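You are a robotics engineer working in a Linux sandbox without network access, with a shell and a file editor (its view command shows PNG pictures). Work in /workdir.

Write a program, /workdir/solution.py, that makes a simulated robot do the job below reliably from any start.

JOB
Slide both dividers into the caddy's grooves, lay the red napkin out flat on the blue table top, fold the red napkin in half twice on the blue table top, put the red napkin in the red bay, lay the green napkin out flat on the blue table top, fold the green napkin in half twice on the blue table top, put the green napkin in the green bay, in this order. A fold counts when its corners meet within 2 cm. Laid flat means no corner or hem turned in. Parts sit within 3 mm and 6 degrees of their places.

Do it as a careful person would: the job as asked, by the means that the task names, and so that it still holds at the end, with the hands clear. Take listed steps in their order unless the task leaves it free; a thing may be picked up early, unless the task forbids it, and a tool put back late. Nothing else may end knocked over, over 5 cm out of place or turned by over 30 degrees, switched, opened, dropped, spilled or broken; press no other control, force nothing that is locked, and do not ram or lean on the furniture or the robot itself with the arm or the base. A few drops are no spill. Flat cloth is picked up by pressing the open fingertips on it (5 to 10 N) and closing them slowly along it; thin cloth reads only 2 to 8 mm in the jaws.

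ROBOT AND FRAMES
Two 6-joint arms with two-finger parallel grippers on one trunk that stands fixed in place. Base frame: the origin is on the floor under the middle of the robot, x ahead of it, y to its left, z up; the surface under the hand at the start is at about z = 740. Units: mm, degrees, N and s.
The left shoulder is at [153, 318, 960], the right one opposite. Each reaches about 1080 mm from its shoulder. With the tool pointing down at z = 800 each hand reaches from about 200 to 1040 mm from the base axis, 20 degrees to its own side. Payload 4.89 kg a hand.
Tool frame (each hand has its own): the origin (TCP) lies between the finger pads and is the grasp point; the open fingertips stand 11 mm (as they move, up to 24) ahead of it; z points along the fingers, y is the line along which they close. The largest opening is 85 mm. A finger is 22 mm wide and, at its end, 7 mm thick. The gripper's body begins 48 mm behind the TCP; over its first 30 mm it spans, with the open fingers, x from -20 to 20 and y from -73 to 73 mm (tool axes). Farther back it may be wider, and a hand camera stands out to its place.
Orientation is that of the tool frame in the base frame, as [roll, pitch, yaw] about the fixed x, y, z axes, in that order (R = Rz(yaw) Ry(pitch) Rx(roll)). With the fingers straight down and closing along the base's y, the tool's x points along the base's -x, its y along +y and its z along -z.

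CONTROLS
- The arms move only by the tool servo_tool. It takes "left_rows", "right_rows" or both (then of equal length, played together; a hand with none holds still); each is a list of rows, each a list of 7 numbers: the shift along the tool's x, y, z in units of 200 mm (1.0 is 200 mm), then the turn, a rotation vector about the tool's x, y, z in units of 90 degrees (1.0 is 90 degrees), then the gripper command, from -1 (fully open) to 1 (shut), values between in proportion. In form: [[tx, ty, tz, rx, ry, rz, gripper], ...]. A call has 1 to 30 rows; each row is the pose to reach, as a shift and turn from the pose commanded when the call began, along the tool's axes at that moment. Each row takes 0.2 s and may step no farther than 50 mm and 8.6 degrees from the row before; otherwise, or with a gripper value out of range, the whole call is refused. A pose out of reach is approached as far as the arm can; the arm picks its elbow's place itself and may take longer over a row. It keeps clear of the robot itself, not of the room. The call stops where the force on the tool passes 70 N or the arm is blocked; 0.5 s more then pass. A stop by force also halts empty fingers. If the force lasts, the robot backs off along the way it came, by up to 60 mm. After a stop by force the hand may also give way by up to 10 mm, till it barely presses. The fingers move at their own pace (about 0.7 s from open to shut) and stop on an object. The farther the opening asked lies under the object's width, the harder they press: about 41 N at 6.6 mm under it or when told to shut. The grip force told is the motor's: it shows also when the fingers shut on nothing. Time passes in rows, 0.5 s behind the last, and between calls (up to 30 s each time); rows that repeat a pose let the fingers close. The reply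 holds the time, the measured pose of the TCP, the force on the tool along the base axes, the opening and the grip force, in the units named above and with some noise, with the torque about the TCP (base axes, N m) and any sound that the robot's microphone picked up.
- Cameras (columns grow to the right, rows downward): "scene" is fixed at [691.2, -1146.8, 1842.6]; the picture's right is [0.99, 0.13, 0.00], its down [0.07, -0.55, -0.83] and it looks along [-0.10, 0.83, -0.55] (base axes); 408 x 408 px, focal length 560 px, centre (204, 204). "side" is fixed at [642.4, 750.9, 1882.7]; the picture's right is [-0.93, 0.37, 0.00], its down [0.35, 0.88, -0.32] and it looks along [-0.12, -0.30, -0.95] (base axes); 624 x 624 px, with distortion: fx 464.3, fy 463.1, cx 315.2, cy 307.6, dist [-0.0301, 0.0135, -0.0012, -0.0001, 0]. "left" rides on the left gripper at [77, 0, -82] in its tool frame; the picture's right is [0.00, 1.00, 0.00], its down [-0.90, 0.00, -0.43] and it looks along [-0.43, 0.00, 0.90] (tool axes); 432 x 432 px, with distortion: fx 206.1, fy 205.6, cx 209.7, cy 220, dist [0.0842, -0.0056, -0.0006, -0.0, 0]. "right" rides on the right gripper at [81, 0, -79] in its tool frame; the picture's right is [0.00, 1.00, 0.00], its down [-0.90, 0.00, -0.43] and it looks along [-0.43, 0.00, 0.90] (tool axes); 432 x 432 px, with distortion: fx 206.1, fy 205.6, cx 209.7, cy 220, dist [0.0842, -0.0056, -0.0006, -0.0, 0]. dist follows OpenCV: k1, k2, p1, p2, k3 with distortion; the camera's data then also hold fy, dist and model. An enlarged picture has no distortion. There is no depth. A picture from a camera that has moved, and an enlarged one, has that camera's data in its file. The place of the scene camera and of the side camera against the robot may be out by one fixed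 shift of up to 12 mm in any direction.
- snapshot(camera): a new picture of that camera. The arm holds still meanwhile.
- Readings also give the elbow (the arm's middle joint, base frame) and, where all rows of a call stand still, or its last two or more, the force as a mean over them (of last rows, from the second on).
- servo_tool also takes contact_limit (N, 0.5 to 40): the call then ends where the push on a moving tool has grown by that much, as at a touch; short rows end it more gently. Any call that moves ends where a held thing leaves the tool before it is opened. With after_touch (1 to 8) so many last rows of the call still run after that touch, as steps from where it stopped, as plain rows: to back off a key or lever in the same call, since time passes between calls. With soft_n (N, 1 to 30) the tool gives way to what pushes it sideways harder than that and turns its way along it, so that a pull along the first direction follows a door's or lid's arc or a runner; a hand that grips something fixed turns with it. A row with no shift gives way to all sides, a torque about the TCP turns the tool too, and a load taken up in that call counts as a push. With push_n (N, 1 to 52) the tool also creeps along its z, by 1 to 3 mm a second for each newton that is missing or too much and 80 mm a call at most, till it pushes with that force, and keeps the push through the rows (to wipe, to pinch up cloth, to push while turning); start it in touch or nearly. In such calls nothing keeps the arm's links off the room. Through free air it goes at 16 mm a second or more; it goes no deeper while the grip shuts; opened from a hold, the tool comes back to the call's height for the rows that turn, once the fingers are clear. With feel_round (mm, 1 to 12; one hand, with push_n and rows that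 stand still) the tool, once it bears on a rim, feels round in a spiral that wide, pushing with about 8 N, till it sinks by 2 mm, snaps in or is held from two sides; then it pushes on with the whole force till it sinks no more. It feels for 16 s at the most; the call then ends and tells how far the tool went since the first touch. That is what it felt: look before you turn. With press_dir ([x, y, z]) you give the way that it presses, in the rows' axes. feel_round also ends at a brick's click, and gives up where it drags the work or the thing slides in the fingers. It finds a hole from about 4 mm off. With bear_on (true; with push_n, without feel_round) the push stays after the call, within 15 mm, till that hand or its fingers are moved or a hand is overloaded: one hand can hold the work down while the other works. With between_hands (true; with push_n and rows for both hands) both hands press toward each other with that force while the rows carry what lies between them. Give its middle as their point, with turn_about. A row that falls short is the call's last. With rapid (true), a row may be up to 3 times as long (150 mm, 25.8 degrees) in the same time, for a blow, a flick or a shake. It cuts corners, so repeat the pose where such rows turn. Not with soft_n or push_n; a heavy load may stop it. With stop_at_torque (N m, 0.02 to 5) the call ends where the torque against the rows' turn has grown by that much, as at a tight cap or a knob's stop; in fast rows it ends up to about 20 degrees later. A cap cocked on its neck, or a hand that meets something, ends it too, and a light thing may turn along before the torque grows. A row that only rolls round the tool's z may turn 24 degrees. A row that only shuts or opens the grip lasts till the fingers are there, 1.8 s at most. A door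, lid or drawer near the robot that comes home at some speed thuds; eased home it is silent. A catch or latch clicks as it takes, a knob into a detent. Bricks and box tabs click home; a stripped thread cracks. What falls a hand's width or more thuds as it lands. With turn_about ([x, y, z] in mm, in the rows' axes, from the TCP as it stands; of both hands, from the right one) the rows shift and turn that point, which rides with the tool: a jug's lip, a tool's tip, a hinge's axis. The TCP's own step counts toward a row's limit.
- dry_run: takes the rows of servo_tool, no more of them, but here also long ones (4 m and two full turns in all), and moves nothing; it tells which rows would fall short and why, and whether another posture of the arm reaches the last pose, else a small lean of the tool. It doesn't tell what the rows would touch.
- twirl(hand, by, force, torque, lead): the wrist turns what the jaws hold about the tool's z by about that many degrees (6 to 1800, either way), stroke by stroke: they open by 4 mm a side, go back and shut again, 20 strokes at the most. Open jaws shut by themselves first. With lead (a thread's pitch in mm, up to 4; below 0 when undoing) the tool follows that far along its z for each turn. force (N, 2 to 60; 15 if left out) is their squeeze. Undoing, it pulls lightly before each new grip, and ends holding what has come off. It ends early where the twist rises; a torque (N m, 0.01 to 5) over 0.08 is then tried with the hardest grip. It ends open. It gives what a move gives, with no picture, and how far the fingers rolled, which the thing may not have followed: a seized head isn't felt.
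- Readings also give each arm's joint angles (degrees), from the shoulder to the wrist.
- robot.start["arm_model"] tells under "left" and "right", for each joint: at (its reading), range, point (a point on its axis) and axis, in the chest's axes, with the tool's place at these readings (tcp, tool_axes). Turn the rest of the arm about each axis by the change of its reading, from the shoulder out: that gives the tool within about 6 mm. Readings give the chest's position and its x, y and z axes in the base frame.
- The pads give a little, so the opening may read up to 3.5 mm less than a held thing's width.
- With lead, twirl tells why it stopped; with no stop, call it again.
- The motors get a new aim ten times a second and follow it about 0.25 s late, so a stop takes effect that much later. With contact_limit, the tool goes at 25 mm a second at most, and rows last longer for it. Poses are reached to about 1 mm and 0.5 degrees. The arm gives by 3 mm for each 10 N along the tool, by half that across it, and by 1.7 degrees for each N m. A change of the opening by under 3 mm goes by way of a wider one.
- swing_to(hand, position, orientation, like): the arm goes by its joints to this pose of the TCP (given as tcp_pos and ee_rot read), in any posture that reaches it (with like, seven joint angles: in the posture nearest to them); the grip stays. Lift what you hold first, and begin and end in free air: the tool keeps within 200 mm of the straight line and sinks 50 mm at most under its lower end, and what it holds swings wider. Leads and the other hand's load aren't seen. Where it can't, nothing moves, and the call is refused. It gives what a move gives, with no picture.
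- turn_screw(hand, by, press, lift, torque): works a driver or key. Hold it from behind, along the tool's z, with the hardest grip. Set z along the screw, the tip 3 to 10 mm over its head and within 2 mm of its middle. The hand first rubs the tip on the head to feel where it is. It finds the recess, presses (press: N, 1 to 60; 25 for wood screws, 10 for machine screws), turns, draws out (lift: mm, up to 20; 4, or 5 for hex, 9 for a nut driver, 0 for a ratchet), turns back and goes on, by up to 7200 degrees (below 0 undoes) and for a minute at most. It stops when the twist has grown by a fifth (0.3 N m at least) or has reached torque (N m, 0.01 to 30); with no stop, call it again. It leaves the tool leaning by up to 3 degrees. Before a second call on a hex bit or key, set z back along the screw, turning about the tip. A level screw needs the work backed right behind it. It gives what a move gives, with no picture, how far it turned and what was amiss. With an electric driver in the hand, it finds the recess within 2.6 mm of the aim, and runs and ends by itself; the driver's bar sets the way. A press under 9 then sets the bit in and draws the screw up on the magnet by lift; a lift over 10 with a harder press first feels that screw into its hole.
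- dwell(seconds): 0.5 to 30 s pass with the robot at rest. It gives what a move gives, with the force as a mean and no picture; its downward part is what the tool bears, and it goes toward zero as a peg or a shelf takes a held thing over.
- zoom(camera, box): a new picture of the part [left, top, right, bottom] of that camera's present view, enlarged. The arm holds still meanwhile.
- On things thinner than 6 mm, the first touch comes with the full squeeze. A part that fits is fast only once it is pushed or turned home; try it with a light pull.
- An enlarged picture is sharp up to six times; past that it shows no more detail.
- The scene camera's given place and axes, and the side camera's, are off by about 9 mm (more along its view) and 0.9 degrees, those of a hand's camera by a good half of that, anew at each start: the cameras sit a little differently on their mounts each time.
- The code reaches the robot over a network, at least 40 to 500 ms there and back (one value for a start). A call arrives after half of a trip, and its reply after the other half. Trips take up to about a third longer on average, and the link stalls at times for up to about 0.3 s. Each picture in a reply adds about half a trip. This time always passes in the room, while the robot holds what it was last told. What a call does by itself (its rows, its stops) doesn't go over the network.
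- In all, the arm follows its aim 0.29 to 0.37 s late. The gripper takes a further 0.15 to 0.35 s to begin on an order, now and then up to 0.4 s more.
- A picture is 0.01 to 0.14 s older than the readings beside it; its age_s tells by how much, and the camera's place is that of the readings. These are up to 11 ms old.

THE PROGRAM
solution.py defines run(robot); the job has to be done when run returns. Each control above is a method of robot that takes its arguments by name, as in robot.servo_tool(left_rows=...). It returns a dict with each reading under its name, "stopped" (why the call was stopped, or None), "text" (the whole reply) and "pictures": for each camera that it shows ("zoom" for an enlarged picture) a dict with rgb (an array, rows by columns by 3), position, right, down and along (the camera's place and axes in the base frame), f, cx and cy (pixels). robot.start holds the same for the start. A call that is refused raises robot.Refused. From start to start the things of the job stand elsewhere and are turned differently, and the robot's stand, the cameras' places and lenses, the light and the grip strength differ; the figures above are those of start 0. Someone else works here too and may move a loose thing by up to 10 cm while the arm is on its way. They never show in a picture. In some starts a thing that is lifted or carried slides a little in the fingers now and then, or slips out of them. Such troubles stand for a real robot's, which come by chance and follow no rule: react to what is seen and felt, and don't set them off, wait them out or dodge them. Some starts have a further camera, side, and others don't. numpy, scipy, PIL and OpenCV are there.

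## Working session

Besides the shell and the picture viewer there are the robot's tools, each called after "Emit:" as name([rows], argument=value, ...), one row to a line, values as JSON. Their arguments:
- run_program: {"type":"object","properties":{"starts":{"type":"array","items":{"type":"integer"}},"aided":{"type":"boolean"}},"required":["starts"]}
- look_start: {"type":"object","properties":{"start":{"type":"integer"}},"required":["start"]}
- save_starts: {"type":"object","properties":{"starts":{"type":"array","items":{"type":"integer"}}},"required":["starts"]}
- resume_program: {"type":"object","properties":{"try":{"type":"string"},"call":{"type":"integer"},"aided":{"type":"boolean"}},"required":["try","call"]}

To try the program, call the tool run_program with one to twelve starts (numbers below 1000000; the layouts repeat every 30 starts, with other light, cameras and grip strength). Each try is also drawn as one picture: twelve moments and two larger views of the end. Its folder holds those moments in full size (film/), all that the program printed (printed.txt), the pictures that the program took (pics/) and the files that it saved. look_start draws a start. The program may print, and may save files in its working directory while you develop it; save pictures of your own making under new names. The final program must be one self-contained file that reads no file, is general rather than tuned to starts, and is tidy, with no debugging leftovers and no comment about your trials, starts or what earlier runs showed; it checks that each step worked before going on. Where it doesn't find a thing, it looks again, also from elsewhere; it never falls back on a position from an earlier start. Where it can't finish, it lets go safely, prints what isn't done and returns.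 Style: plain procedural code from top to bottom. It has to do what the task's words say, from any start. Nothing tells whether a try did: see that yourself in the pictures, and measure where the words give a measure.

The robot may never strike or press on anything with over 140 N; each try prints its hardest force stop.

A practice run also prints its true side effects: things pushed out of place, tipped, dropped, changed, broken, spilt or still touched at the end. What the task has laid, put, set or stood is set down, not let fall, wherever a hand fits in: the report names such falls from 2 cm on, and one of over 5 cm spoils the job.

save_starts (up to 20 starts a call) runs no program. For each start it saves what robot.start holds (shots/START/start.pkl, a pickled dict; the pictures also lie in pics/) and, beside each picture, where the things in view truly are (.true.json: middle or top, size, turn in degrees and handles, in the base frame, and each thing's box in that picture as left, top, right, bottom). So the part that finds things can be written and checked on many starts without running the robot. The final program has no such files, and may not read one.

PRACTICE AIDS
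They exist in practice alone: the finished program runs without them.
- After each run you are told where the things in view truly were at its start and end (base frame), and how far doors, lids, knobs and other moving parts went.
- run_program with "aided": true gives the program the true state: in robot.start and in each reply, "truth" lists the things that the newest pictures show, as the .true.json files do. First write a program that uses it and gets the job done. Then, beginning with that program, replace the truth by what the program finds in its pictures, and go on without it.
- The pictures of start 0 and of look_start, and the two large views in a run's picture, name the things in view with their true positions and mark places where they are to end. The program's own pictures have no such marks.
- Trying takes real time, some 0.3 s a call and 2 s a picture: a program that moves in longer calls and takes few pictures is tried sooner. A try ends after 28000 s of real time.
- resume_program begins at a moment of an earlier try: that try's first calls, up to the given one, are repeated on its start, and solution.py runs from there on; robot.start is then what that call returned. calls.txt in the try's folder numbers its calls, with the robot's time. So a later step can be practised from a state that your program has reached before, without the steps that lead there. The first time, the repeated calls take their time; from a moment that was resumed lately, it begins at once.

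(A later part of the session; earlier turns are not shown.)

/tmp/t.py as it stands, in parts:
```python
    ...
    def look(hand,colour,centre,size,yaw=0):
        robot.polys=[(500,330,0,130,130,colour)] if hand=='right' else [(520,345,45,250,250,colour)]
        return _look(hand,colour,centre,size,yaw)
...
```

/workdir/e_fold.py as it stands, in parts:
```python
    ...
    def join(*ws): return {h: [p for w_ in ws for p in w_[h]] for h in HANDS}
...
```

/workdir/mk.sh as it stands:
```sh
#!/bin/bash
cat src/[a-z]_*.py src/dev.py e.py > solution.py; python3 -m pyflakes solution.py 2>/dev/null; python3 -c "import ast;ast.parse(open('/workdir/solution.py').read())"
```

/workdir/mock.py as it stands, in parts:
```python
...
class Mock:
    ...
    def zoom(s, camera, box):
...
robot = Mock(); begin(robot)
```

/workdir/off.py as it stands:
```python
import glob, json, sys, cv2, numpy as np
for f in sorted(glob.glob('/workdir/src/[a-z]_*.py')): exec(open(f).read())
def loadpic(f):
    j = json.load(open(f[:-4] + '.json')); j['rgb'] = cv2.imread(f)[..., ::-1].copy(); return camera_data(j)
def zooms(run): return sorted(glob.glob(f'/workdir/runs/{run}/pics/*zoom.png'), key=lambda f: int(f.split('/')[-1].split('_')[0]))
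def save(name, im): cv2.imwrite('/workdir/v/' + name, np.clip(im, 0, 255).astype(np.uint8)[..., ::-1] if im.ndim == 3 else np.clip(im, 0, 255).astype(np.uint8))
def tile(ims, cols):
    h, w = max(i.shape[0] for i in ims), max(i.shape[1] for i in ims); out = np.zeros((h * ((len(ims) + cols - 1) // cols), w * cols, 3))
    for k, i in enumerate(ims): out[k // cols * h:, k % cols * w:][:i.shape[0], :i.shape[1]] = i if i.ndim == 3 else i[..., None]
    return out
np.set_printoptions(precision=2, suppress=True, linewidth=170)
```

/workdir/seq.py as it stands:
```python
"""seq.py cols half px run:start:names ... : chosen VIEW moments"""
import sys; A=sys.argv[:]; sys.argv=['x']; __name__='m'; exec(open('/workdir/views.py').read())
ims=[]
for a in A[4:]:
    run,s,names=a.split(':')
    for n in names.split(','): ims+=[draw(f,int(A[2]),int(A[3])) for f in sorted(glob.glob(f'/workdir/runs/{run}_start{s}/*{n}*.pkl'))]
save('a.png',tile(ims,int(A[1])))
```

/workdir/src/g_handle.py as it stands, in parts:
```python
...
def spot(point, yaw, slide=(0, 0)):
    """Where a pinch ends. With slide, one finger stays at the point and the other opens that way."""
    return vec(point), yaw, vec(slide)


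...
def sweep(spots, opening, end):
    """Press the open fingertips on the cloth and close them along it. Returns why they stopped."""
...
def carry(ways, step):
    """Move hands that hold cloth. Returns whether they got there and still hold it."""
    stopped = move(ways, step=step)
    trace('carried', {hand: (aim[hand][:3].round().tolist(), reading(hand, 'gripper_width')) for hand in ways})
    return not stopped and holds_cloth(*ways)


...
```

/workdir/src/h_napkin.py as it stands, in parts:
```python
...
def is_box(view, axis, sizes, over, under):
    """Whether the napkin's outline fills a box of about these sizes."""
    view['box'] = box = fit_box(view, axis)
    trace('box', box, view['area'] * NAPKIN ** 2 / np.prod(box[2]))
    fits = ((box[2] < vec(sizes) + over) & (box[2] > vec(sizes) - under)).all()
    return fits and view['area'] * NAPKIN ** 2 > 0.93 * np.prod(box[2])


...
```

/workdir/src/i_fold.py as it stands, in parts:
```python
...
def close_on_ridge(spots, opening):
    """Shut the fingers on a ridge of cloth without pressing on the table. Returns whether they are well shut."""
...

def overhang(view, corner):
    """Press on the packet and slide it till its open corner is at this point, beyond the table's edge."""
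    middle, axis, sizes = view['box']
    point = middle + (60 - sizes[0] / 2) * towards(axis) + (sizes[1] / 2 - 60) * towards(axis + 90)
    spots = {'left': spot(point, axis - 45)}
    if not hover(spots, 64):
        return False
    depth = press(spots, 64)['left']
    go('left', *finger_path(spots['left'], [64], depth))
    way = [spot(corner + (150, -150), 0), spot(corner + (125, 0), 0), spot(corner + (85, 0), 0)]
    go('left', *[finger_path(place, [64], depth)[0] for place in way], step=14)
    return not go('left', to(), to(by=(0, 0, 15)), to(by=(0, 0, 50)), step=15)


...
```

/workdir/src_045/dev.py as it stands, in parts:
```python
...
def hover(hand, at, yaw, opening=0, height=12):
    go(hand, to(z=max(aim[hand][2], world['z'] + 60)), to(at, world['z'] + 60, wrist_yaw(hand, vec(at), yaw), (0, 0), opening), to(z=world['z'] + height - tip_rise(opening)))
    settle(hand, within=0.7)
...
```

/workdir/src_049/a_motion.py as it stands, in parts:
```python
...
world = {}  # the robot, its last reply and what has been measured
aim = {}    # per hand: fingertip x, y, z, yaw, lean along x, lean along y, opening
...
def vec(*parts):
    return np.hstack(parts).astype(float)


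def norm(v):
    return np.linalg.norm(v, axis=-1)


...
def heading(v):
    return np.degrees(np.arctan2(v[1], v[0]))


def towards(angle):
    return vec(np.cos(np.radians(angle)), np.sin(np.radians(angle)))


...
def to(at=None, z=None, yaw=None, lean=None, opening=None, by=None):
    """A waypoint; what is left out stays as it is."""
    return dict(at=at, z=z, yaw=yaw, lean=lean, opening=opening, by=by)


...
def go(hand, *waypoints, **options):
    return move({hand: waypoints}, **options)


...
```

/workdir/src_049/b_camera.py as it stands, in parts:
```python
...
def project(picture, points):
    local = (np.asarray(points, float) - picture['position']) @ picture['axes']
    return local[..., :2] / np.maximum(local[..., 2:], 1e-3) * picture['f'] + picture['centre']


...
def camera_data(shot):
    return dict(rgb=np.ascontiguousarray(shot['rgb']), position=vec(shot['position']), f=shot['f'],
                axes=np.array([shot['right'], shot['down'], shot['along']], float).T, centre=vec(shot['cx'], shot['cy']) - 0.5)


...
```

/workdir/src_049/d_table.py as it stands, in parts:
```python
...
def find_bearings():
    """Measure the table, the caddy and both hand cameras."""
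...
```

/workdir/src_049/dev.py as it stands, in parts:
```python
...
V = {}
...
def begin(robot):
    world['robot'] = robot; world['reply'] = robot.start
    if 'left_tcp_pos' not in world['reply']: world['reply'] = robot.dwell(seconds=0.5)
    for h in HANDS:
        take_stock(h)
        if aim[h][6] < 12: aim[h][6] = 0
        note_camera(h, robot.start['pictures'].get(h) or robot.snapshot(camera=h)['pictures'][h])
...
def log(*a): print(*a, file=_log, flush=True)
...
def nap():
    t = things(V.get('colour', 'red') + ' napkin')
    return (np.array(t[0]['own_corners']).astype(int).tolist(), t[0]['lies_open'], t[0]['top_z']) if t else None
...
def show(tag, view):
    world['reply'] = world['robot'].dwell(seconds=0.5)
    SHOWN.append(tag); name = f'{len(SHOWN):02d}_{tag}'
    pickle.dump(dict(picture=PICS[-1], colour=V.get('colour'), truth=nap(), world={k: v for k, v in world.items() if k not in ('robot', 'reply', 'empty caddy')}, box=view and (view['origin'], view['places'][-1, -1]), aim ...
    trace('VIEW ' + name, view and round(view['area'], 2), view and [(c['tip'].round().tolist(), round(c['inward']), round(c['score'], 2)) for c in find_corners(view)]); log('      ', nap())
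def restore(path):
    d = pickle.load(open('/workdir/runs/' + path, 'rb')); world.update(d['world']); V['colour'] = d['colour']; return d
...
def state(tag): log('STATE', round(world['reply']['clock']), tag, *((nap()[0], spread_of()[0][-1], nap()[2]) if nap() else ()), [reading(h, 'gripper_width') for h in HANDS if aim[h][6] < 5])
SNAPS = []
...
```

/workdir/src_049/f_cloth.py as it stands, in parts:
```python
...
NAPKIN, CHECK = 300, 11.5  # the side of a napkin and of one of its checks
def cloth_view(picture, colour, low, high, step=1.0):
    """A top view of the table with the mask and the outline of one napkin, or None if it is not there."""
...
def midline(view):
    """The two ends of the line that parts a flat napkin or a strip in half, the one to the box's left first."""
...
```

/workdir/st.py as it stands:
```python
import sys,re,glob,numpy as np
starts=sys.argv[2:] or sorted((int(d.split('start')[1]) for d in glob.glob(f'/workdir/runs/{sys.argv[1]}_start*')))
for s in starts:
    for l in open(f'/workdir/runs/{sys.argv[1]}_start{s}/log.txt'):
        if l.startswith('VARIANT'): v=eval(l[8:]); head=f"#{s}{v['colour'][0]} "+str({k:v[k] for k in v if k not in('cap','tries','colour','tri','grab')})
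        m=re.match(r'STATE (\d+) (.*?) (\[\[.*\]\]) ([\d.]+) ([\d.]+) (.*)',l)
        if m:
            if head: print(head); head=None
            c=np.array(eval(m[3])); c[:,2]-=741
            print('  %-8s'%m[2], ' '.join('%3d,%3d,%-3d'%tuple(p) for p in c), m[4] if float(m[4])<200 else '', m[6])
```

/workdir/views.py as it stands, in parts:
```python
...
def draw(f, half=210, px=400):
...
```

```bash
cd /workdir; python3 brief.py 050 | cut -c1-420; python3 st.py 050 | grep -E "^#|packet|shoved|lifted|clamped|bay" | cut -c1-130
```

```text
#48r 01_heap@138:.33 g62/22 d-2 p2.2 02_kite:.26 L342 [ 58. 140.] d0 p1.8 03_tria:.49 d-9 p1.9 04_laid:.98 c1 c2 c3 c3 09_flat:.98 d-1 d-3 p2.1/1.8 10_stri@295:.54 <9,36> d-5 d13 STOP:force w[2.7, 2.9] 11_pack:.29 <<28>> d-3 STOP:slip PUT d-10 p1.8 
#48g 12_heap@403:.26 g62/22 d-1 p1.8 13_kite:.27 L342 [119. 122.] d-24 p1.9 14_tria:.53 d27 p2.1 15_laid:1.02 c4 c15 18_side:.25 h1.2 I c10 20_side:.26 h1.8 U1.8 c8 22_side:.27 h1.8 U2.0 c18 24_side:.31 h5.0 PUT 
     25_heap@592:1.02 g62/22 d18 p1.9 26_kite:.38 L320 [0. 0.] g40/40 d-17 p1.2 27_kite:.48 L405 [125. 103.] d-21 p1.9 28_tria:.57 STOP:reach leftthe arm would meet the oth PUT STOP:reach rightthe arm would meet the ot STOP:reach rightthe arm would meet the ot
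#49r 01_heap@134:.33 g62/22 d2 p8.2 02_kite:.29 L351 [ 64. 123.] d15 p1.7 03_tria:.53 d26 p1.5 04_laid:1.02 c4 c33 PUT 
     07_heap@246:1.02 g62/22 d9 STOP:force p1.2 d-18 STOP:force p13.0 PUT PUT d-21 p4.1 
#49g 08_heap@316:.26 g62/22 d16 p0.2 d1 p0.2 PUT 
     09_heap@356:.3 g62/22 d11 p1.3 d-12 p3.1 10_kite:.31 L362 [ 37. 114.] d-4 p1.6 11_tria:.62 d6 p2.3 12_laid:.93 c3 c8 15_side:.23 h2.0 I c7 17_side:.31 h2.0 U1.5 c4 d-7 d-25 p0.0/1.9 d19 p1.4 19_laid:.99 c3 c3 c4 c4 24_flat:.99 d0 d15 p1.6/1.9 25_stri@638:.53 <5,23> d-11 d-13 STOP:slip w[3.0, 8.6] w[3.0, 7.5] w[3.0, 6.3] w[3.0, 2.4] 26_pack:.28 <<33>> d-11 27_edge:.26 s3.0 28_bay:None <<31>>
#50r 01_heap@141:.34 g62/22 d19 p1.9 02_kite:.33 L346 [ 96. 105.] d-24 p1.4 03_tria:.54 d-4 p1.8 04_laid:.99 c2 c24 07_side:.27 h0.8 I c14 09_side:.28 h3.2 U2.0 c5 c2 c2 13_flat:1.03 d-15 d7 p2.1/2.1 14_stri@346:.54 <2,10> d3 d11 STOP:slip w[3.3, 4.1] 15_pack:.27 <<21>> d-14 16_edge:.26 s3.6 17_bay:None <<16>> 
#50g 18_heap@473:.27 g62/22 d6 p0.0 d-15 p1.5 19_kite:.27 L315 [0. 0.] g40/40 d20 p0.1 d29 p0.0 PUT 
     20_heap@576:.38 g40/40 d0 p4.6 21_kite:.3 L338 [0. 0.] g40/40 d-12 p1.6 22_kite:.25 L356 [39. 86.] d-6 p1.6 23_tria:.64 d11 p2.0 24_laid:.92 c4 c4 d-9 d-28 p1.5/2.3 27_laid:1.01 c3 c2 c8 31_side:.28 h7.2 S c3 c14 34_side:.27 h2.8 I c59 d23 d-16 p0.1/0.2 d10 d-32 p0.0/0.0 d22 d-22 p0.0/0.4 PUT
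#51r 01_heap@173:.33 g62/22 d6 p1.6 02_kite:.29 L346 [ 75. 140.] d-8 p1.4 03_tria:.5 d32 p1.8 04_laid:1.02 c2 c23 07_side:.24 h0.8 STOP:slip I c19 09_side:.31 h2.2 U1.4 c5 c5 c2 13_flat:1.04 d-7 d-21 p2.1/2.1 14_stri@431:.53 <6,9> d-9 d2 STOP:slip w[3.2, 2.8] 15_pack:.27 <<14>> d-9 16_edge:.25 s3.8 17_bay:None <<19>> 
#51g 18_heap@571:.26 g62/22 d0 p0.0 d2 p0.0 PUT 
     19_heap@621:.3 g62/22 d7 p0.2 d25 p0.1 PUT
#52r 01_heap@136:.33 g62/22 d8 p2.0 02_kite:.28 L344 [ 93. 137.] d-27 p1.8 03_tria:.55 d-16 p1.6 04_laid:1.03 c1 c22 07_side:.23 h0.0 I c16 09_side:.24 h1.0 U2.5 c20 11_side:.29 h5.5 S c19 13_side:.3 h4.0 PUT 
     14_heap@308:1.02 g62/22 d3 p0.0 d-5 STOP:force PUT PUT d-4 p9.0 
#52g 15_heap@369:.26 g62/22 d12 p1.5 16_kite:.27 L316 [102. 105.] d-20 p5.7 17_tria:.45 PUT 
     18_heap@448:.46 g62/22 d-15 p2.1 19_kite:.22 L306 [0. 0.] g40/40 d-2 p6.1 20_kite:.4 L347 [ 99. 186.] d-7 p1.7 21_tria:.35 PUT
#53r 01_heap@149:.33 g62/22 d2 p1.7 02_kite:.21 L321 [93. 55.] d-7 p1.6 03_tria:.54 d0 p2.3 04_laid:.78 PUT 
     05_heap@271:.78 g62/22 d11 p0.0 d24 STOP:force p14.1 PUT PUT d9 p2.4 
#53g 06_heap@352:.26 g62/22 d3 p0.1 d-21 p1.2 07_kite:.24 L356 [69. 96.] d14 p1.7 08_tria:.48 d-6 p1.8 09_laid:.98 c6 c9 12_side:.26 h1.2 I c6 c1 c15 16_side:.25 h9.0 S c12 18_side:.26 h6.5 S c10 20_side:.28 h9.0 d-10 d-25 p1.4/1.9 21_laid:1.02 c2 c4 c4 c6 26_flat:1.02 d-17 d-14 p2.3/2.0 27_stri@666:.52 <8,10> d-12 d-2 STOP:slip w[5.5, 2.7] 28_pack:.27 <<17>> d-20 STOP:slip
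#54r 01_heap@143:.33 g62/22 d0 p2.0 02_kite:.29 L345 [117.  93.] d-6 p1.3 d39 p2.7 03_tria:.51 d-1 p2.2 04_laid:1.03 c1 c15 07_side:.25 h2.0 I c9 09_side:.3 h4.5 U1.5 c17 11_side:.3 h3.8 U2.3 c11 13_side:.36 h8.8 PUT 
     14_heap@351:.89 g62/22 d-3 STOP:force d17 p0.2 PUT PUT d4 p2.3 
#54g 15_heap@420:.26 g62/22 d17 p0.9 d3 p1.9 16_kite:.24 L347 [136.  93.] d-31 p1.5 17_tria:.51 d-13 p1.9 18_laid:.97 c2 c12 21_side:.25 h2.0 I c7 23_side:.25 h2.0 U1.6 c4 c1 c20 27_side:.23 h13.8 S c5 29_flat:.98 d-1 d3 p2.1/1.9 30_stri@668:.52 <1,5> d11 d8 STOP:slip w[3.2, 2.5] 31_pack:.27 <<17>> d-11 32_edge:.25 s3.9 33_bay:None <<24>>
#55r 01_heap@158:.33 g62/22 d17 p1.6 02_kite:.19 L308 [63. 63.] g62/22 d-2 p1.0 d-28 p6.6 03_kite:.18 L329 [27. 62.] d16 p4.0 04_tria:.5 d0 p2.1 05_laid:.96 c2 c4 d6 d-9 p1.4/2.1 08_laid:1.02 c2 c3 c3 c1 13_flat:1.02 d-25 d-1 p1.8/2.1 14_stri@446:.53 <7,7> d9 d7 STOP:slip w[3.3, 2.2] 15_pack:.3 <<35>> d-10 STOP:slip PUT d-8 p1.8 
#55g 16_heap@560:.26 g62/22 d18 p0.0 d-7 p0.0 PUT 
     17_heap@606:.3 g62/22 d2 p0.7 d6 p1.4 18_kite:.27 L357 [ 89. 125.] d-2 p1.7 19_tria:.54 d3 p1.5 20_laid:1.01 c4 c10 23_side:.28 h2.0 I c6 c5 c6 27_flat:1.01 d11 d-1 p2.1/2.2 28_stri@819:.52 <3,8> d4 d28 STOP:slip w[3.1, 2.3] 29_pack:.27 <<17>> d-6 30_edge:.25
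#56r 01_heap@140:.33 g62/22 d-1 p2.1 02_kite:.28 L345 [ 90. 143.] d-32 p1.9 03_tria:.56 d-6 p2.2 04_laid:1.03 c2 c3 c2 c0 09_flat:1.03 d7 d-7 p2.3/2.5 10_stri@309:.53 <3,4> d1 d13 STOP:slip w[11.7, 8.2] STOP:slip w[11.3, 8.2] w[11.4, 2.3] STOP:reach leftthe arm would meet the oth w[11.7, 2.3] w[11.8, 2.3] 11_pack:.32 <<140>> PUT d-1 p3.4 
#56g 12_heap@450:.26 g62/22 d-2 p1.4 13_kite:.31 L358 [ 73. 102.] d-27 p3.2 14_tria:.57 d-7 p2.1 15_laid:.81 c4 c13 18_side:.22 h0.0 I c9 20_side:.21 h0.2 U2.0 c11 22_side:.25 h5.0 S c11 24_side:.27 h2.5 PUT 
     25_heap@631:.88 g62/22 d31 STOP:force p0.0 d32 p0.0 PUT
#57r 01_heap@225:.33 g62/22 d2 p1.9 02_kite:.2 L314 [96. 93.] g62/22 d3 p1.6 03_kite:.22 L338 [55. 58.] d19 p6.7 04_tria:.45 PUT 
     05_heap@352:.48 g22/62 d0 p2.5 06_kite:.05 L228 [0. 0.] g40/40 d-3 p0.9 d24 p1.7 07_kite:.18 L317 [0. 0.] g40/40 d-13 p1.1 STOP:slip PUT PUT d-8 p6.5 
#57g 08_heap@509:.26 g62/22 d-4 p0.4 d15 p5.4 09_kite:.25 L316 [0. 0.] g40/40 d9 p1.2 STOP:slip PUT 
     10_heap@609:.25 g40/40 d7 p6.6 11_kite:.17 L260 [167.  90.] g62/22 d-20 p0.3 d-17 p1.4 12_kite:.32 L331 [0. 0.] g40/40 d4 p0.9 d23 p1.4 13_kite:.16 L296 [77. 78.] PUT
#58r 01_heap@244:.33 g62/22 d4 p1.9 02_kite:.29 L346 [180.  85.] d-27 p1.6 03_tria:.53 d0 p2.1 04_laid:1.0 c2 c32 PUT 
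     07_heap@364:1.0 g62/22 d-14 STOP:force p8.5 d19 p0.0 PUT PUT d15 p10.8 
#58g 08_heap@441:.26 g62/22 d10 p7.4 09_kite:.26 L355 [107.  96.] d3 p1.9 10_tria:.55 d20 p2.0 11_laid:1.02 c5 c11 14_side:.24 h4.8 I c7 c3 c1 18_flat:1.02 d0 d5 p2.0/2.2 19_stri@633:.52 d-1 d0 w[11.1, 2.7] STOP:reach leftthe arm would meet the oth w[11.2, 2.7] w[11.1, 2.7] STOP:reach leftthe arm would meet the oth w[11.2, 2.7] w[11.3, 2.7] 20_pack:.27 d-13 STOP:slip
#59r 01_heap@224:.33 g62/22 d8 p2.7 02_kite:.34 L345 [181. 119.] d-24 p2.0 03_tria:.49 d9 p2.4 04_laid:1.02 c2 c13 07_side:.26 h1.0 I c9 09_side:.27 h1.2 U2.3 c16 11_side:.33 h4.5 U2.0 c28 13_side:.4 h5.0 PUT 
     14_heap@446:1.02 g62/22 d0 p1.8 15_kite:.38 L336 [0. 0.] g40/40 d-21 p1.7 16_kite:.45 L364 [0. 0.] g40/40 d-8 p2.2 17_kite:.4 L334 [0. 0.] PUT PUT d-13 p10.3 
#59g 18_heap@641:.26 g62/22 d7 p0.2 d3 p4.2 STOP:slip PUT 
     19_heap@697:.28 g40/40 d-13 p4.7 20_kite:.22 L283 [0. 0.] g40/40 STOP:slip d5 p2.0 21_kite:.31 L340 [63. 72.] d10 p3.2 22_tria:.6 d-22 p0.1 d12 p2.1 23_laid:.92 c11 25_side:.27 h1.5 I c11
#48r {'plough': 0, 'lead': 2, 'landing': ((320, 33, 0), (320, 6, 0)), 'pull': 10, 'end lean': 0, 'w2': (84, 24), 'clamp lean': 65,
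  packet   394,373,0   391,363,0   406,366,0   392,345,2   28.0 []
#49g {'plough': 1, 'lead': 2, 'landing': ((320, 33, 0), (320, 6, 0)), 'pull': 10, 'end lean': 0, 'w2': (84, 24), 'clamp lean': 55,
  packet   398,365,3   394,353,0   411,382,0   401,366,7   34.0 []
  shoved   300,692,1   309,681,-6  296,713,-1  302,694,6   35.0 []
  lifted   301,692,10  309,682,-5  299,713,11  304,694,14  36.0 []
  clamped  300,692,12  309,683,-7  299,713,13  301,694,14  37.0 [3.0]
  bay      642,111,24  634,114,6   647,127,31  647,105,22  31.0 []
#50r {'plough': 0, 'lead': 4, 'landing': ((320, 33, 0), (320, 6, 0)), 'pull': 10, 'end lean': 0, 'w2': (84, 24), 'clamp lean': 65,
  packet   390,362,1   391,346,0   401,354,0   393,363,13  21.0 []
  shoved   286,700,-2  298,690,-3  300,703,-2  287,703,11  22.0 []
  lifted   287,700,13  298,690,7   301,703,6   293,703,24  22.0 []
  clamped  286,701,13  297,691,8   300,703,7   285,703,15  18.0 [3.6]
  bay      385,120,19  383,111,11  389,119,11  391,121,22  17.0 []
#51r {'plough': 1, 'lead': 4, 'landing': ((320, 33, 0), (320, 6, 0)), 'pull': 10, 'end lean': 0, 'w2': (84, 24), 'clamp lean': 55,
  packet   388,364,4   387,360,3   389,367,0   391,364,14  14.0 []
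  shoved   285,703,-4  287,700,-4  286,706,-10 287,706,9   19.0 []
  lifted   288,703,19  290,699,17  290,706,17  293,705,25  10.0 []
  clamped  287,702,22  289,699,20  289,705,19  288,705,22  6.0 [3.8]
  bay      386,120,20  387,120,19  387,129,16  395,116,28  19.0 []
#53g {'plough': 1, 'lead': 2, 'landing': ((320, 33, 0), (320, 6, 0)), 'pull': 10, 'end lean': 0, 'w2': (84, 24), 'clamp lean': 55,
  packet   400,381,7   400,374,1   398,379,0   410,378,12  17.0 []
#54g {'plough': 1, 'lead': 4, 'landing': ((320, 33, 0), (320, 6, 0)), 'pull': 10, 'end lean': 0, 'w2': (84, 24), 'clamp lean': 65,
  packet   393,366,1   400,374,1   406,375,0   395,362,2   17.0 []
  shoved   290,697,-4  289,707,-3  293,712,-5  294,695,-1  17.0 []
  lifted   290,696,9   290,707,9   294,713,8   293,695,9   18.0 []
  clamped  290,696,13  289,707,12  293,713,10  293,694,13  19.0 [3.9]
  bay      638,119,7   642,128,7   646,134,6   641,111,12  24.0 []
#55r {'plough': 1, 'lead': 4, 'landing': ((320, 33, 0), (320, 6, 0)), 'pull': 10, 'end lean': 0, 'w2': (84, 24), 'clamp lean': 55,
  packet   404,369,0   394,356,6   376,350,7   405,371,4   36.0 []
#55g {'plough': 1, 'lead': 4, 'landing': ((320, 33, 0), (320, 6, 0)), 'pull': 10, 'end lean': 0, 'w2': (84, 24), 'clamp lean': 55,
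  packet   397,368,4   399,374,5   401,374,0   412,372,11  17.0 []
  shoved   291,698,0   288,704,0   291,705,-7  298,711,9   18.0 []
#56r {'plough': 0, 'lead': 2, 'landing': ((305, 35, 0), (320, 27, 0), (322, 6, 0)), 'pull': 0, 'end lean': 0, 'w2': (84, 24), 'cla
  packet   332,264,0   344,256,0   383,360,1   400,385,0   141.0 []
```

```bash
cd /workdir; cat > /tmp/c.py <<'E'
import re,glob,sys,numpy as np
rows=[]
for run in sys.argv[1:]:
  for d in sorted(glob.glob(f'/workdir/runs/{run}_start*')):
    L=open(d+'/log.txt').read().split('\n'); tri=None; kite=None
    for i,l in enumerate(L):
        if l.startswith('VARIANT'): col=re.findall(r"'colour': '(\w)",l)[0]; n=0
        if 'VIEW' in l and '_heap' in l: n+=1; tri=None
        try:
            if 'VIEW' in l and '_kite' in l: kite=np.array(eval(L[i+1])[0])
            if 'VIEW' in l and '_triangle' in l: tri=np.array(eval(L[i+1])[0])
            if 'VIEW' in l and '_laid' in l and tri is not None and n==1 and float(l.split()[4])>.85:
                c=np.array(eval(L[i+1])[0],float)
                k=np.argmin(c[:,0]+c[:,1]); o=3-k if False else None
                dd=np.linalg.norm(c[:,:2]-c[k,:2],axis=1); 
                cs=[round(float(x)) for x in re.findall(r"'short': ([\d.]+)",'\n'.join(L[i:i+14]))[:2]]
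                ap=np.argmax(tri[:,0])
                rows.append((cs[1] if len(cs)>1 else -1,d[-11:],col,k,tri[k].tolist(),tri[ap].tolist(),round(np.linalg.norm(tri[k]-tri[ap])),kite[k].tolist(),int(c[k,2]-741))); tri=None
        except Exception as e: pass
for r in sorted(rows): print(*r)
E
python3 /tmp/c.py 047 048 049 050
```

```text
0 047_start12 r 3 [520, 362, 741] [626, 318, 745] 115 [620, 412, 741] 17
0 049_start44 r 3 [575, 354, 741] [702, 315, 741] 133 [579, 407, 740] 4
1 048_start31 r 3 [569, 353, 741] [703, 304, 747] 143 [572, 415, 742] 3
1 048_start35 r 3 [578, 350, 741] [725, 320, 741] 150 [574, 415, 749] 6
2 048_start30 r 3 [473, 360, 741] [599, 323, 751] 132 [587, 396, 741] 4
2 048_start33 r 3 [558, 375, 741] [615, 333, 741] 71 [615, 361, 741] 0
2 048_start34 r 3 [646, 356, 741] [691, 300, 745] 72 [624, 366, 741] 0
2 049_start38 r 3 [661, 368, 741] [677, 301, 741] 69 [619, 369, 741] 0
2 049_start39 r 3 [574, 372, 741] [680, 304, 741] 126 [615, 406, 741] 4
2 049_start44 g 1 [592, 351, 756] [697, 298, 747] 118 [505, 402, 741] 0
2 050_start48 r 3 [652, 363, 741] [691, 304, 742] 71 [617, 400, 741] 0
3 047_start19 r 3 [536, 375, 740] [630, 317, 741] 110 [591, 427, 741] 11
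3 048_start25 r 3 [590, 374, 741] [699, 326, 742] 119 [595, 395, 741] 5
3 049_start47 r 3 [572, 357, 741] [694, 305, 750] 133 [575, 398, 741] 4
3 050_start56 r 3 [649, 357, 741] [710, 306, 741] 80 [620, 345, 741] 0
4 048_start24 r 3 [544, 357, 741] [608, 315, 749] 77 [565, 418, 741] 0
4 050_start55 r 1 [609, 320, 741] [696, 312, 745] 87 [599, 463, 741] 0
6 047_start14 g 3 [513, 389, 741] [614, 332, 741] 116 [631, 399, 741] 10
6 047_start14 r 3 [519, 362, 741] [628, 318, 741] 118 [621, 404, 741] 18
6 049_start43 r 3 [629, 392, 741] [685, 336, 741] 79 [605, 393, 741] 16
7 047_start16 r 3 [508, 370, 741] [630, 325, 741] 130 [570, 418, 741] 29
7 048_start27 g 3 [631, 323, 741] [692, 317, 741] 61 [558, 364, 740] 8
8 047_start21 r 3 [554, 376, 741] [629, 326, 741] 90 [613, 382, 741] 11
9 050_start53 g 3 [585, 392, 741] [693, 301, 744] 141 [561, 459, 741] 5
10 047_start17 r 3 [478, 364, 741] [633, 327, 741] 159 [586, 400, 741] 5
10 047_start20 r 3 [520, 363, 741] [620, 317, 746] 110 [602, 388, 741] 18
10 049_start45 r 3 [649, 397, 741] [690, 321, 745] 86 [611, 380, 741] 15
11 048_start26 r 3 [632, 343, 740] [703, 288, 745] 90 [613, 419, 741] 1
11 048_start32 r 3 [604, 362, 750] [725, 321, 741] 128 [608, 389, 741] 18
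12 049_start37 r 3 [624, 349, 741] [693, 325, 741] 73 [601, 383, 741] 10
12 050_start54 g 3 [611, 351, 741] [704, 338, 742] 94 [570, 384, 748] 8
13 048_start25 g 1 [650, 363, 750] [714, 332, 744] 71 [573, 397, 740] 0
13 048_start27 r 3 [544, 387, 741] [604, 328, 742] 84 [596, 374, 741] 10
13 049_start46 r 3 [629, 350, 740] [709, 306, 741] 91 [562, 398, 741] 9
13 050_start59 r 3 [640, 347, 741] [695, 317, 748] 63 [553, 391, 741] 11
15 050_start48 g 3 [638, 342, 741] [708, 315, 744] 75 [585, 392, 741] 10
15 050_start54 r 3 [635, 372, 741] [709, 324, 745] 88 [619, 413, 741] 13
16 049_start41 r 3 [636, 358, 741] [694, 310, 741] 75 [608, 392, 741] 10
18 049_start40 r 3 [603, 355, 741] [702, 331, 741] 102 [575, 424, 754] 20
22 050_start52 r 3 [616, 362, 741] [711, 329, 743] 101 [623, 402, 741] 8
23 050_start51 r 3 [625, 359, 741] [669, 323, 741] 57 [514, 390, 745] 18
24 047_start17 g 3 [496, 373, 741] [617, 339, 741] 126 [577, 460, 743] 7
24 049_start42 r 3 [605, 347, 742] [698, 312, 742] 99 [585, 418, 741] 16
24 050_start50 r 3 [616, 355, 741] [710, 328, 744] 98 [616, 421, 741] 17
26 048_start31 g 3 [601, 277, 742] [713, 323, 741] 121 [466, 400, 748] 6
33 050_start49 r 3 [605, 343, 741] [704, 314, 741] 103 [482, 443, 742] 22
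```

```bash
cd /workdir; python3 seq.py 6 190 320 050:48:09_flat,10_strip,11_packet 050:49:24_flat,25_strip,26_packet 050:50:13_flat,14_strip,15_packet 050:55:13_flat,14_strip,15_packet 050:54:29_flat,30_strip,31_packet 050:50:17_bay 050:51:17_bay 050:54:33_bay; python3 st.py 050 48 49 50 55 | grep -E "^#|hang|strip|gath|shut|laid|packet" | cut -c1-100
```

```text
#48r {'plough': 0, 'lead': 2, 'landing': ((320, 33, 0), (320, 6, 0)), 'pull': 10, 'end lean': 0, 'w2
  hang 1   270,232,-2  287,517,30  284,514,29  280,217,31   [2.1, 1.5]
  strip    370,224,0   393,523,0   390,514,0   405,213,0    []
  gathered 368,252,0   389,495,0   385,485,0   403,239,0    []
  shut     369,252,0   383,488,0   376,474,0   402,245,0    [2.7, 2.9]
  hang     374,361,25  380,370,25  373,371,43  403,366,28  34.0 [2.7, 2.9]
  laid     394,372,0   391,362,0   406,366,0   393,344,2   28.0 [2.7, 2.9]
  packet   394,373,0   391,363,0   406,366,0   392,345,2   28.0 []
#49g {'plough': 1, 'lead': 2, 'landing': ((320, 33, 0), (320, 6, 0)), 'pull': 10, 'end lean': 0, 'w2
  hang 1   274,221,30  276,509,38  275,511,20  261,220,34   [1.6, 1.9]
  strip    394,215,0   403,518,2   380,513,0   395,214,5    []
  gathered 393,247,0   402,490,4   375,481,0   395,246,5    []
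  shut     389,256,0   399,481,7   368,466,0   388,261,6    [3.0, 2.4]
  hang     390,366,36  400,378,34  370,372,49  390,355,43  34.0 [3.0, 2.4]
  laid     401,360,3   395,347,0   409,377,0   404,362,8   33.0 [3.0, 2.4]
  packet   398,365,3   394,353,0   411,382,0   401,366,7   34.0 []
  hang     496,693,273 483,688,257 497,715,275 497,695,272 35.0 [2.4]
#50r {'plough': 0, 'lead': 4, 'landing': ((320, 33, 0), (320, 6, 0)), 'pull': 10, 'end lean': 0, 'w2
  hang 1   285,218,27  296,510,28  291,514,30  261,221,32   [1.8, 2.1]
  strip    388,214,2   388,515,0   387,517,0   389,216,12   []
  gathered 387,244,2   391,487,0   388,488,0   388,247,12   []
  shut     388,244,2   401,485,0   396,482,0   388,247,11   [3.3, 4.1]
  hang     391,354,27  404,357,27  397,361,33  393,336,33  25.0 [3.3, 4.1]
  laid     390,362,1   391,346,0   401,354,0   394,363,13  22.0 [3.3, 4.1]
  packet   390,362,1   391,346,0   401,354,0   393,363,13  21.0 []
  hang     490,700,275 490,689,264 489,702,260 491,702,275 17.0 [2.9]
#55r {'plough': 1, 'lead': 4, 'landing': ((320, 33, 0), (320, 6, 0)), 'pull': 10, 'end lean': 0, 'w2
  hang 1   291,515,30  269,218,32  268,211,32  289,501,26   [1.8, 2.1]
  strip    389,516,0   394,217,8   391,210,10  388,509,0    []
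  gathered 390,488,1   395,245,8   393,237,10  390,484,0    []
  shut     383,477,0   397,245,8   395,236,10  385,474,0    [3.3, 2.2]
  hang     383,370,36  394,343,32  406,341,12  384,366,38  44.0 [2.8, 2.2]
  laid     404,368,0   394,356,6   375,349,7   405,370,4   37.0 [2.8, 2.2]
  packet   404,369,0   394,356,6   376,350,7   405,371,4   36.0 []
#55g {'plough': 1, 'lead': 4, 'landing': ((320, 33, 0), (320, 6, 0)), 'pull': 10, 'end lean': 0, 'w2
  hang 1   301,222,32  317,510,34  297,515,32  283,223,34   [2.1, 2.2]
  strip    393,219,3   390,518,0   393,517,1   396,222,10   []
  gathered 392,249,2   392,490,0   393,488,1   395,253,10   []
  shut     385,258,2   389,488,0   390,486,1   384,267,9    [3.1, 2.3]
  hang     390,364,29  390,364,28  386,371,32  385,350,47  26.0 [3.1, 2.3]
  laid     397,369,4   399,375,5   401,374,0   413,373,11  18.0 [3.5, 2.3]
  packet   397,368,4   399,374,5   401,374,0   412,372,11  17.0 []
```

View /workdir/v/a.png

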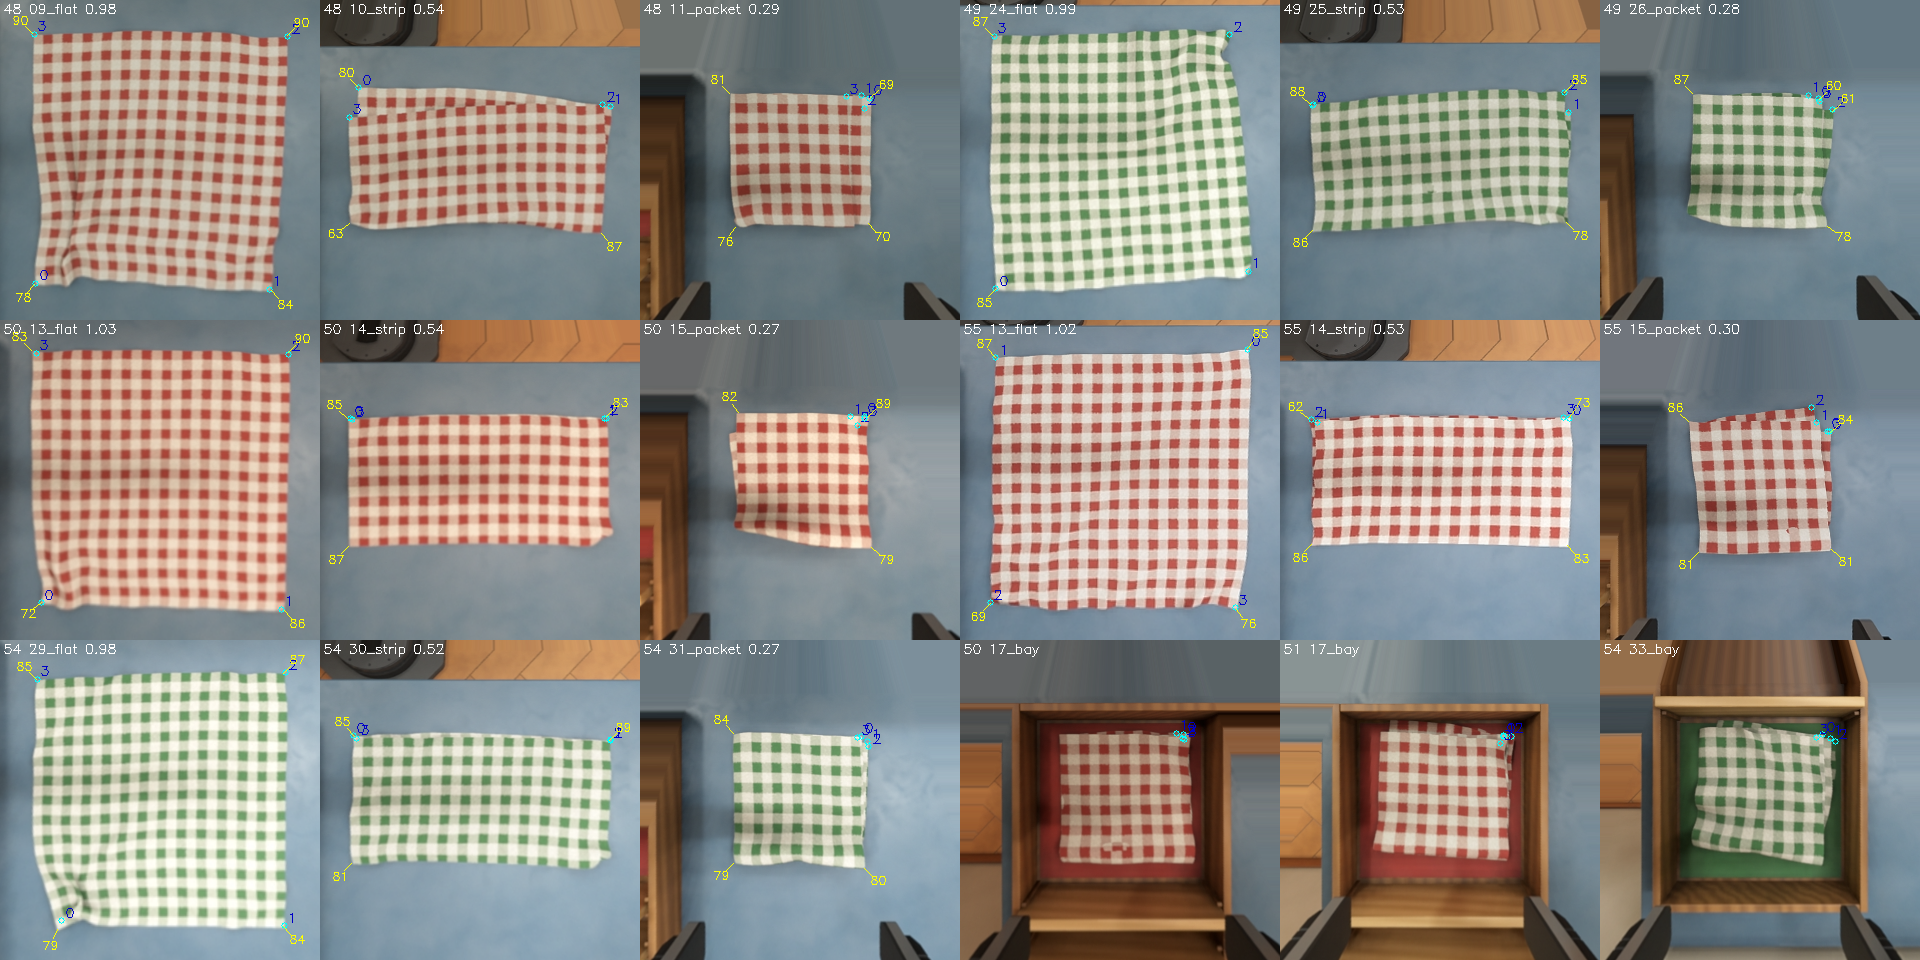

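```bash
cd /workdir; grep -n "strip" runs/050_start56/log.txt | cut -c1-150; awk '$2>=306 && $2<=314' runs/050_start56/calls.txt; grep -n "strip" runs/050_start50/log.txt | cut -c1-100;  awk '$2>=344 && $2<=349' runs/050_start50/calls.txt
python3 - <<'E'
f='src/i_fold.py'; s=open(f).read()
a=s.index('def overhang')
s=s[:a]+'''def fold_hanging(colour, view):
    """Lift the strip by the middle of its fold, so that all corners hang together, and draw it over the table's edge."""
    z, edge = world['z'], world['table'][0][0]
    left, right = midline(view)
    far = left if left[0] > right[0] else right
    axis = heading(2 * far - left - right)
    point = far - V.get('inset', 12) * towards(axis)
    spots = {'left': spot(point, axis)}
    wide, narrow = V.get('w2', (84, 24))
    if not hover(spots, wide):
        return None
    sweep(spots, wide, narrow); state('gathered')
    if narrow: close_on_ridge(spots, narrow)
    state('shut')
    lean, side = V.get('lean2', 45), V.get('side', -1)
    if not carry({'left': [to(z=z + 40), to(point - 30 * towards(axis), z + 150, lean=lean * 0.7 * towards(axis)),
                           to(point - 60 * towards(axis), z + 235, lean=lean * towards(axis))]}, 20):
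        return None
    state('hang'); scene('hang')
    swing = [to(aim['left'][:2] + (vec(400, 690) - aim['left'][:2]) * part, yaw=axis + (90 * side - axis) * part,
                lean=lean * towards(axis + (90 * side - axis) * part)) for part in np.arange(1, 7) / 6]
    if not carry({'left': [*swing, to((edge - 35, 690)), to(), to()]}, 25):
        return None
    state('hang 2'); scene('hang')
    if not carry({'left': [to((edge + ahead, 690), z + height) for ahead, height in V.get('way2', ((-25, 45), (15, 25), (200, 25), (215, 14)))]}, 15):
        return None
    state('laid')
    go('left', to(opening=30), to(), to(), to(by=(0, 0, 30)), to(by=(0, 0, 50), lean=(0, 0)), step=10)
    view = look('left', colour, (edge + 140, 690), 300)
    show('packet', view); state('packet')
    return view if view and is_box(view, 45, (NAPKIN / 2, NAPKIN / 2), 50, 50) else None


'''+s[a:]
open(f,'w').write(s)
open('src/dev.py','a').write('''def scene(tag, cams=('scene', 'side'), size=150, at=None):
    t = nap()
    if not t and at is None: return
    c = vec(at) if at is not None else (np.array(t[0], float).mean(0) + aim['left'][:3]) / 2
    for cam in cams:
        if cam not in world.setdefault('fixed', {}):
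            try: world['fixed'][cam] = camera_data(world['robot'].snapshot(camera=cam)['pictures'][cam])
            except Exception: world['fixed'][cam] = None
        p = world['fixed'][cam]
        if p is None: continue
        u = project(p, c); half = size * p['f'] / norm(c - p['position']); u = np.clip(u, half, len(p['rgb']) - half)
        shot = world['robot'].zoom(camera=cam, box=[int(v) for v in vec(u - half, u + half)])['pictures']['zoom']
        im = np.ascontiguousarray(shot['rgb'][..., ::-1])
        for i, q in enumerate(t[0] if t else ()): cv2.putText(im, str(i), tuple(int(k) for k in project(camera_data(shot), vec(q)) + (4, 4)), 0, 0.5, (255, 255, 0), 1)
        SNAPS.append(tag); cv2.imwrite(f'snap{len(SNAPS):02d}_{tag}_{cam}.png', im)
''')
E
cat > e.py <<'E'
def run(robot):
    begin(robot); d = restore('050_start56/10_strip.pkl'); aim.update(d['aim']); world.pop('fixed', 0)
    view = cloth_view(d['picture'], 'red', *d['box']); is_box(view, 90, (300, 150), 25, 25)
    fold_hanging('red', view)
    print(open('log.txt').read().count('STOP'), *[l for l in open('log.txt') if l.startswith('STATE') or 'STOP' in l or 'note' in l])
E
./mk.sh; cat > /tmp/t2.py <<'E'
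exec(open('/workdir/mock.py').read())
print(find_bearings()); world['table'][0][0]=320; robot.bars=[]; V['colour']='red'
for side in (1,-1):
  V['side']=side
  robot.polys=[(465,367,-2,150,300,'red')]; view=look('left','red',(480,365),380); is_box(view,90,(300,150),25,25); robot.polys=[(460,690,45,150,150,'red')]; print(bool(fold_hanging('red',view)),robot.t)
E
cd /tmp/m; python3 /tmp/t2.py
```

```text
93:309 [601] VIEW 10_strip 0.53 [([389.0, 213.0], 45, 0.9), ([387.0, 518.0], -45, 0.87), ([542.0, 211.0], 135, 0.87), ([540.0, 518.0], -134, 0.85)]
95:STATE 309 strip [[389, 214, 741], [388, 513, 741], [387, 517, 741], [388, 217, 742]] 303.0 747.0 []
165 307.8 s servo_tool
166 307.9 s zoom
167 309.0 s dwell
105:346 [604] VIEW 14_strip 0.54 [([539.0, 211.0], 135, 0.86), ([386.0, 519.0], -45, 0.86), ([387.0,
107:STATE 346 strip [[388, 214, 743], [388, 515, 741], [387, 517, 741], [389, 216, 753]] 303.0 757.0
176 344.7 s servo_tool
177 344.9 s zoom
178 346.1 s dwell
True
True 98.20000000000002
REACH left 119 [285. 707. 992.] [ -79.    8.    0.  104.   68.   82. -172.] 0.0
REACH left 124 [335. 707. 782.] [ -74.   29.    0.  113.   98.   78. -168.] 0.0
True 139.70000000000002
```

```bash
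cd /workdir; sed -i "s/V.get('lean2', 45), V.get('side', -1)/V.get('lean2', 35), V.get('side', 1)/" src/i_fold.py; ./mk.sh
```

```text
(no output)
```

Emit:
resume_program(try="050_start56", call=167, aided=true)

```text
start 56: the program ran to its end; ended at 337 s after 23 calls; force stops 0; side effects: napkin red is still touched; picture: runs/051_start56/film.png
truly, at the start (base frame, mm): divider middle [558.0, 348.0, 766.0], turned -94.0 degrees; divider middle [668.0, 269.0, 766.0], turned -70.0 degrees; red napkin middle [475.0, 701.0, 759.0], its own corners [[462.0, 781.0, 741.0], [390.0, 681.0, 764.0], [434.0, 593.0, 741.0], [567.0, 773.0, 741.0]], 31% lying open; blue table top top [608.0, 380.0, 740.0], turned -90.0 degrees; red bay top [463.0, 45.0, 746.0], turned -90.0 degrees; green napkin middle [695.0, 690.0, 757.0], its own corners [[692.0, 796.0, 759.0], [682.0, 703.0, 741.0], [690.0, 562.0, 741.0], [730.0, 737.0, 741.0]], 25% lying open; green bay top [715.0, 45.0, 746.0], turned -90.0 degrees; table caddy middle [589.0, 45.0, 762.0], turned -90.0 degrees
truly, at the end (base frame, mm): divider middle [568.0, 45.0, 772.0], turned -90.0 degrees; divider middle [611.0, 45.0, 772.0], turned -90.0 degrees; red napkin middle [291.0, 670.0, 784.0], its own corners [[285.0, 665.0, 684.0], [279.0, 665.0, 685.0], [277.0, 652.0, 687.0], [287.0, 657.0, 689.0]], 10% lying open; blue table top top [608.0, 380.0, 740.0], turned -90.0 degrees; red bay top [463.0, 45.0, 746.0], turned -90.0 degrees; green napkin middle [695.0, 690.0, 757.0], its own corners [[692.0, 796.0, 759.0], [682.0, 703.0, 741.0], [690.0, 562.0, 741.0], [730.0, 737.0, 741.0]], 25% lying open; green bay top [715.0, 45.0, 746.0], turned -90.0 degrees
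1 316 [350] note d-20
 STATE 320 gathered [[413, 222, 741], [414, 505, 741], [415, 509, 741], [412, 225, 741]] 287.0 770.0 []
 325 [370] note w[3.0, 20.0]
 STATE 325 shut [[414, 221, 741], [414, 505, 741], [414, 509, 741], [412, 224, 741]] 288.0 772.0 [3.0]
 STATE 329 hang [[439, 364, 790], [438, 372, 791], [425, 374, 792], [432, 363, 794]] 17.0 999.0 [3.0]
 STATE 335 hang 2 [[276, 663, 789], [266, 663, 791], [265, 650, 792], [280, 657, 794]] 17.0 998.0 [3.0]
    STOP 337.4 out of reach | left hand out of reach, approached as far as the arm can: row 8 (row 8: the arm would meet the robot's body; short by 10.0 mm and 0.0 degrees)
```

```bash
cd /workdir; sed -i "s/vec(400, 690)/vec(400, 750)/; s/edge - 35, 690/edge - 35, 750/; s/edge + ahead, 690/edge + ahead, 750/; s/(edge + 140, 690)/(edge + 140, 720)/" src/i_fold.py; ./mk.sh
```

```text
(no output)
```

Emit:
resume_program(try="050_start56", call=167, aided=true)

```text
start 56: the program ran to its end; ended at 351 s after 28 calls; force stops 0; side effects: none; picture: runs/052_start56/film.png
truly, at the start (base frame, mm): divider middle [558.0, 348.0, 766.0], turned -94.0 degrees; divider middle [668.0, 269.0, 766.0], turned -70.0 degrees; red napkin middle [475.0, 701.0, 759.0], its own corners [[462.0, 781.0, 741.0], [390.0, 681.0, 764.0], [434.0, 593.0, 741.0], [567.0, 773.0, 741.0]], 31% lying open; blue table top top [608.0, 380.0, 740.0], turned -90.0 degrees; red bay top [463.0, 45.0, 746.0], turned -90.0 degrees; green napkin middle [695.0, 690.0, 757.0], its own corners [[692.0, 796.0, 759.0], [682.0, 703.0, 741.0], [690.0, 562.0, 741.0], [730.0, 737.0, 741.0]], 25% lying open; green bay top [715.0, 45.0, 746.0], turned -90.0 degrees; table caddy middle [589.0, 45.0, 762.0], turned -90.0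 degrees
truly, at the end (base frame, mm): divider middle [568.0, 45.0, 772.0], turned -90.0 degrees; divider middle [611.0, 45.0, 772.0], turned -90.0 degrees; red napkin middle [465.0, 731.0, 743.0], its own corners [[366.0, 729.0, 741.0], [363.0, 732.0, 742.0], [364.0, 708.0, 741.0], [368.0, 721.0, 741.0]], 27% lying open; blue table top top [608.0, 380.0, 740.0], turned -90.0 degrees; red bay top [463.0, 45.0, 746.0], turned -90.0 degrees; green napkin middle [695.0, 690.0, 757.0], its own corners [[692.0, 796.0, 759.0], [682.0, 703.0, 741.0], [690.0, 562.0, 741.0], [730.0, 737.0, 741.0]], 25% lying open; green bay top [715.0, 45.0, 746.0], turned -90.0 degrees; folded blue t-shirt middle [599.0, 1036.0, 771.0], turned -89.0 degrees; folded blue t-shirt middle [591.0, 1039.0, 750.0], turned -91.0 degrees
1 315 [8] note d-1
 STATE 319 gathered [[413, 222, 741], [412, 505, 741], [412, 509, 741], [412, 225, 742]] 287.0 769.0 []
    STOP 320.2 stopped in row 1 (left hand): the held thing left the tool; the commanded pose is now the measured one | 
 326 [27] note w[3.1, 20.0]
 STATE 326 shut [[415, 221, 741], [412, 505, 741], [412, 509, 741], [413, 224, 741]] 288.0 772.0 [3.1]
 STATE 329 hang [[439, 369, 789], [441, 376, 790], [424, 383, 791], [433, 368, 794]] 21.0 999.0 [3.1]
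 STATE 335 hang 2 [[273, 723, 788], [268, 726, 790], [261, 707, 792], [277, 715, 794]] 20.0 998.0 [3.1]
 STATE 343 laid [[367, 729, 741], [364, 732, 742], [364, 708, 741], [368, 721, 741]] 24.0 779.0 [3.1]
 STATE 351 packet [[366, 729, 741], [363, 732, 742], [364, 708, 741], [368, 721, 741]] 24.0 769.0 []
```

```bash
cd /workdir; cat > last.py <<'E'
"""last.py run cols px: snaps and views of the newest tries in one sheet"""
import sys; A=sys.argv[:]; sys.argv=['x']; __name__='m'; exec(open('/workdir/views.py').read())
ims=[]; px=int(A[3])
for run in A[1].split(','):
  for d in sorted(glob.glob(f'/workdir/runs/{run}*')):
    for pat in A[4].split(','):
      for f in sorted(glob.glob(f'{d}/*{pat}*')):
        if f.endswith('pkl'): ims.append(draw(f,int(A[5]) if len(A)>5 else 130,px))
        elif f.endswith('png'):
            im=cv2.resize(cv2.imread(f)[...,::-1],(px,px),interpolation=cv2.INTER_AREA); cv2.putText(im,d[-2:]+' '+f.split('/')[-1][4:-4],(3,13),0,0.45,(255,255,255),1); ims.append(im)
save('a.png',tile(ims,int(A[2])))
E
python3 last.py 052 4 420 snap,packet && echo ok
```

```text
ok
```

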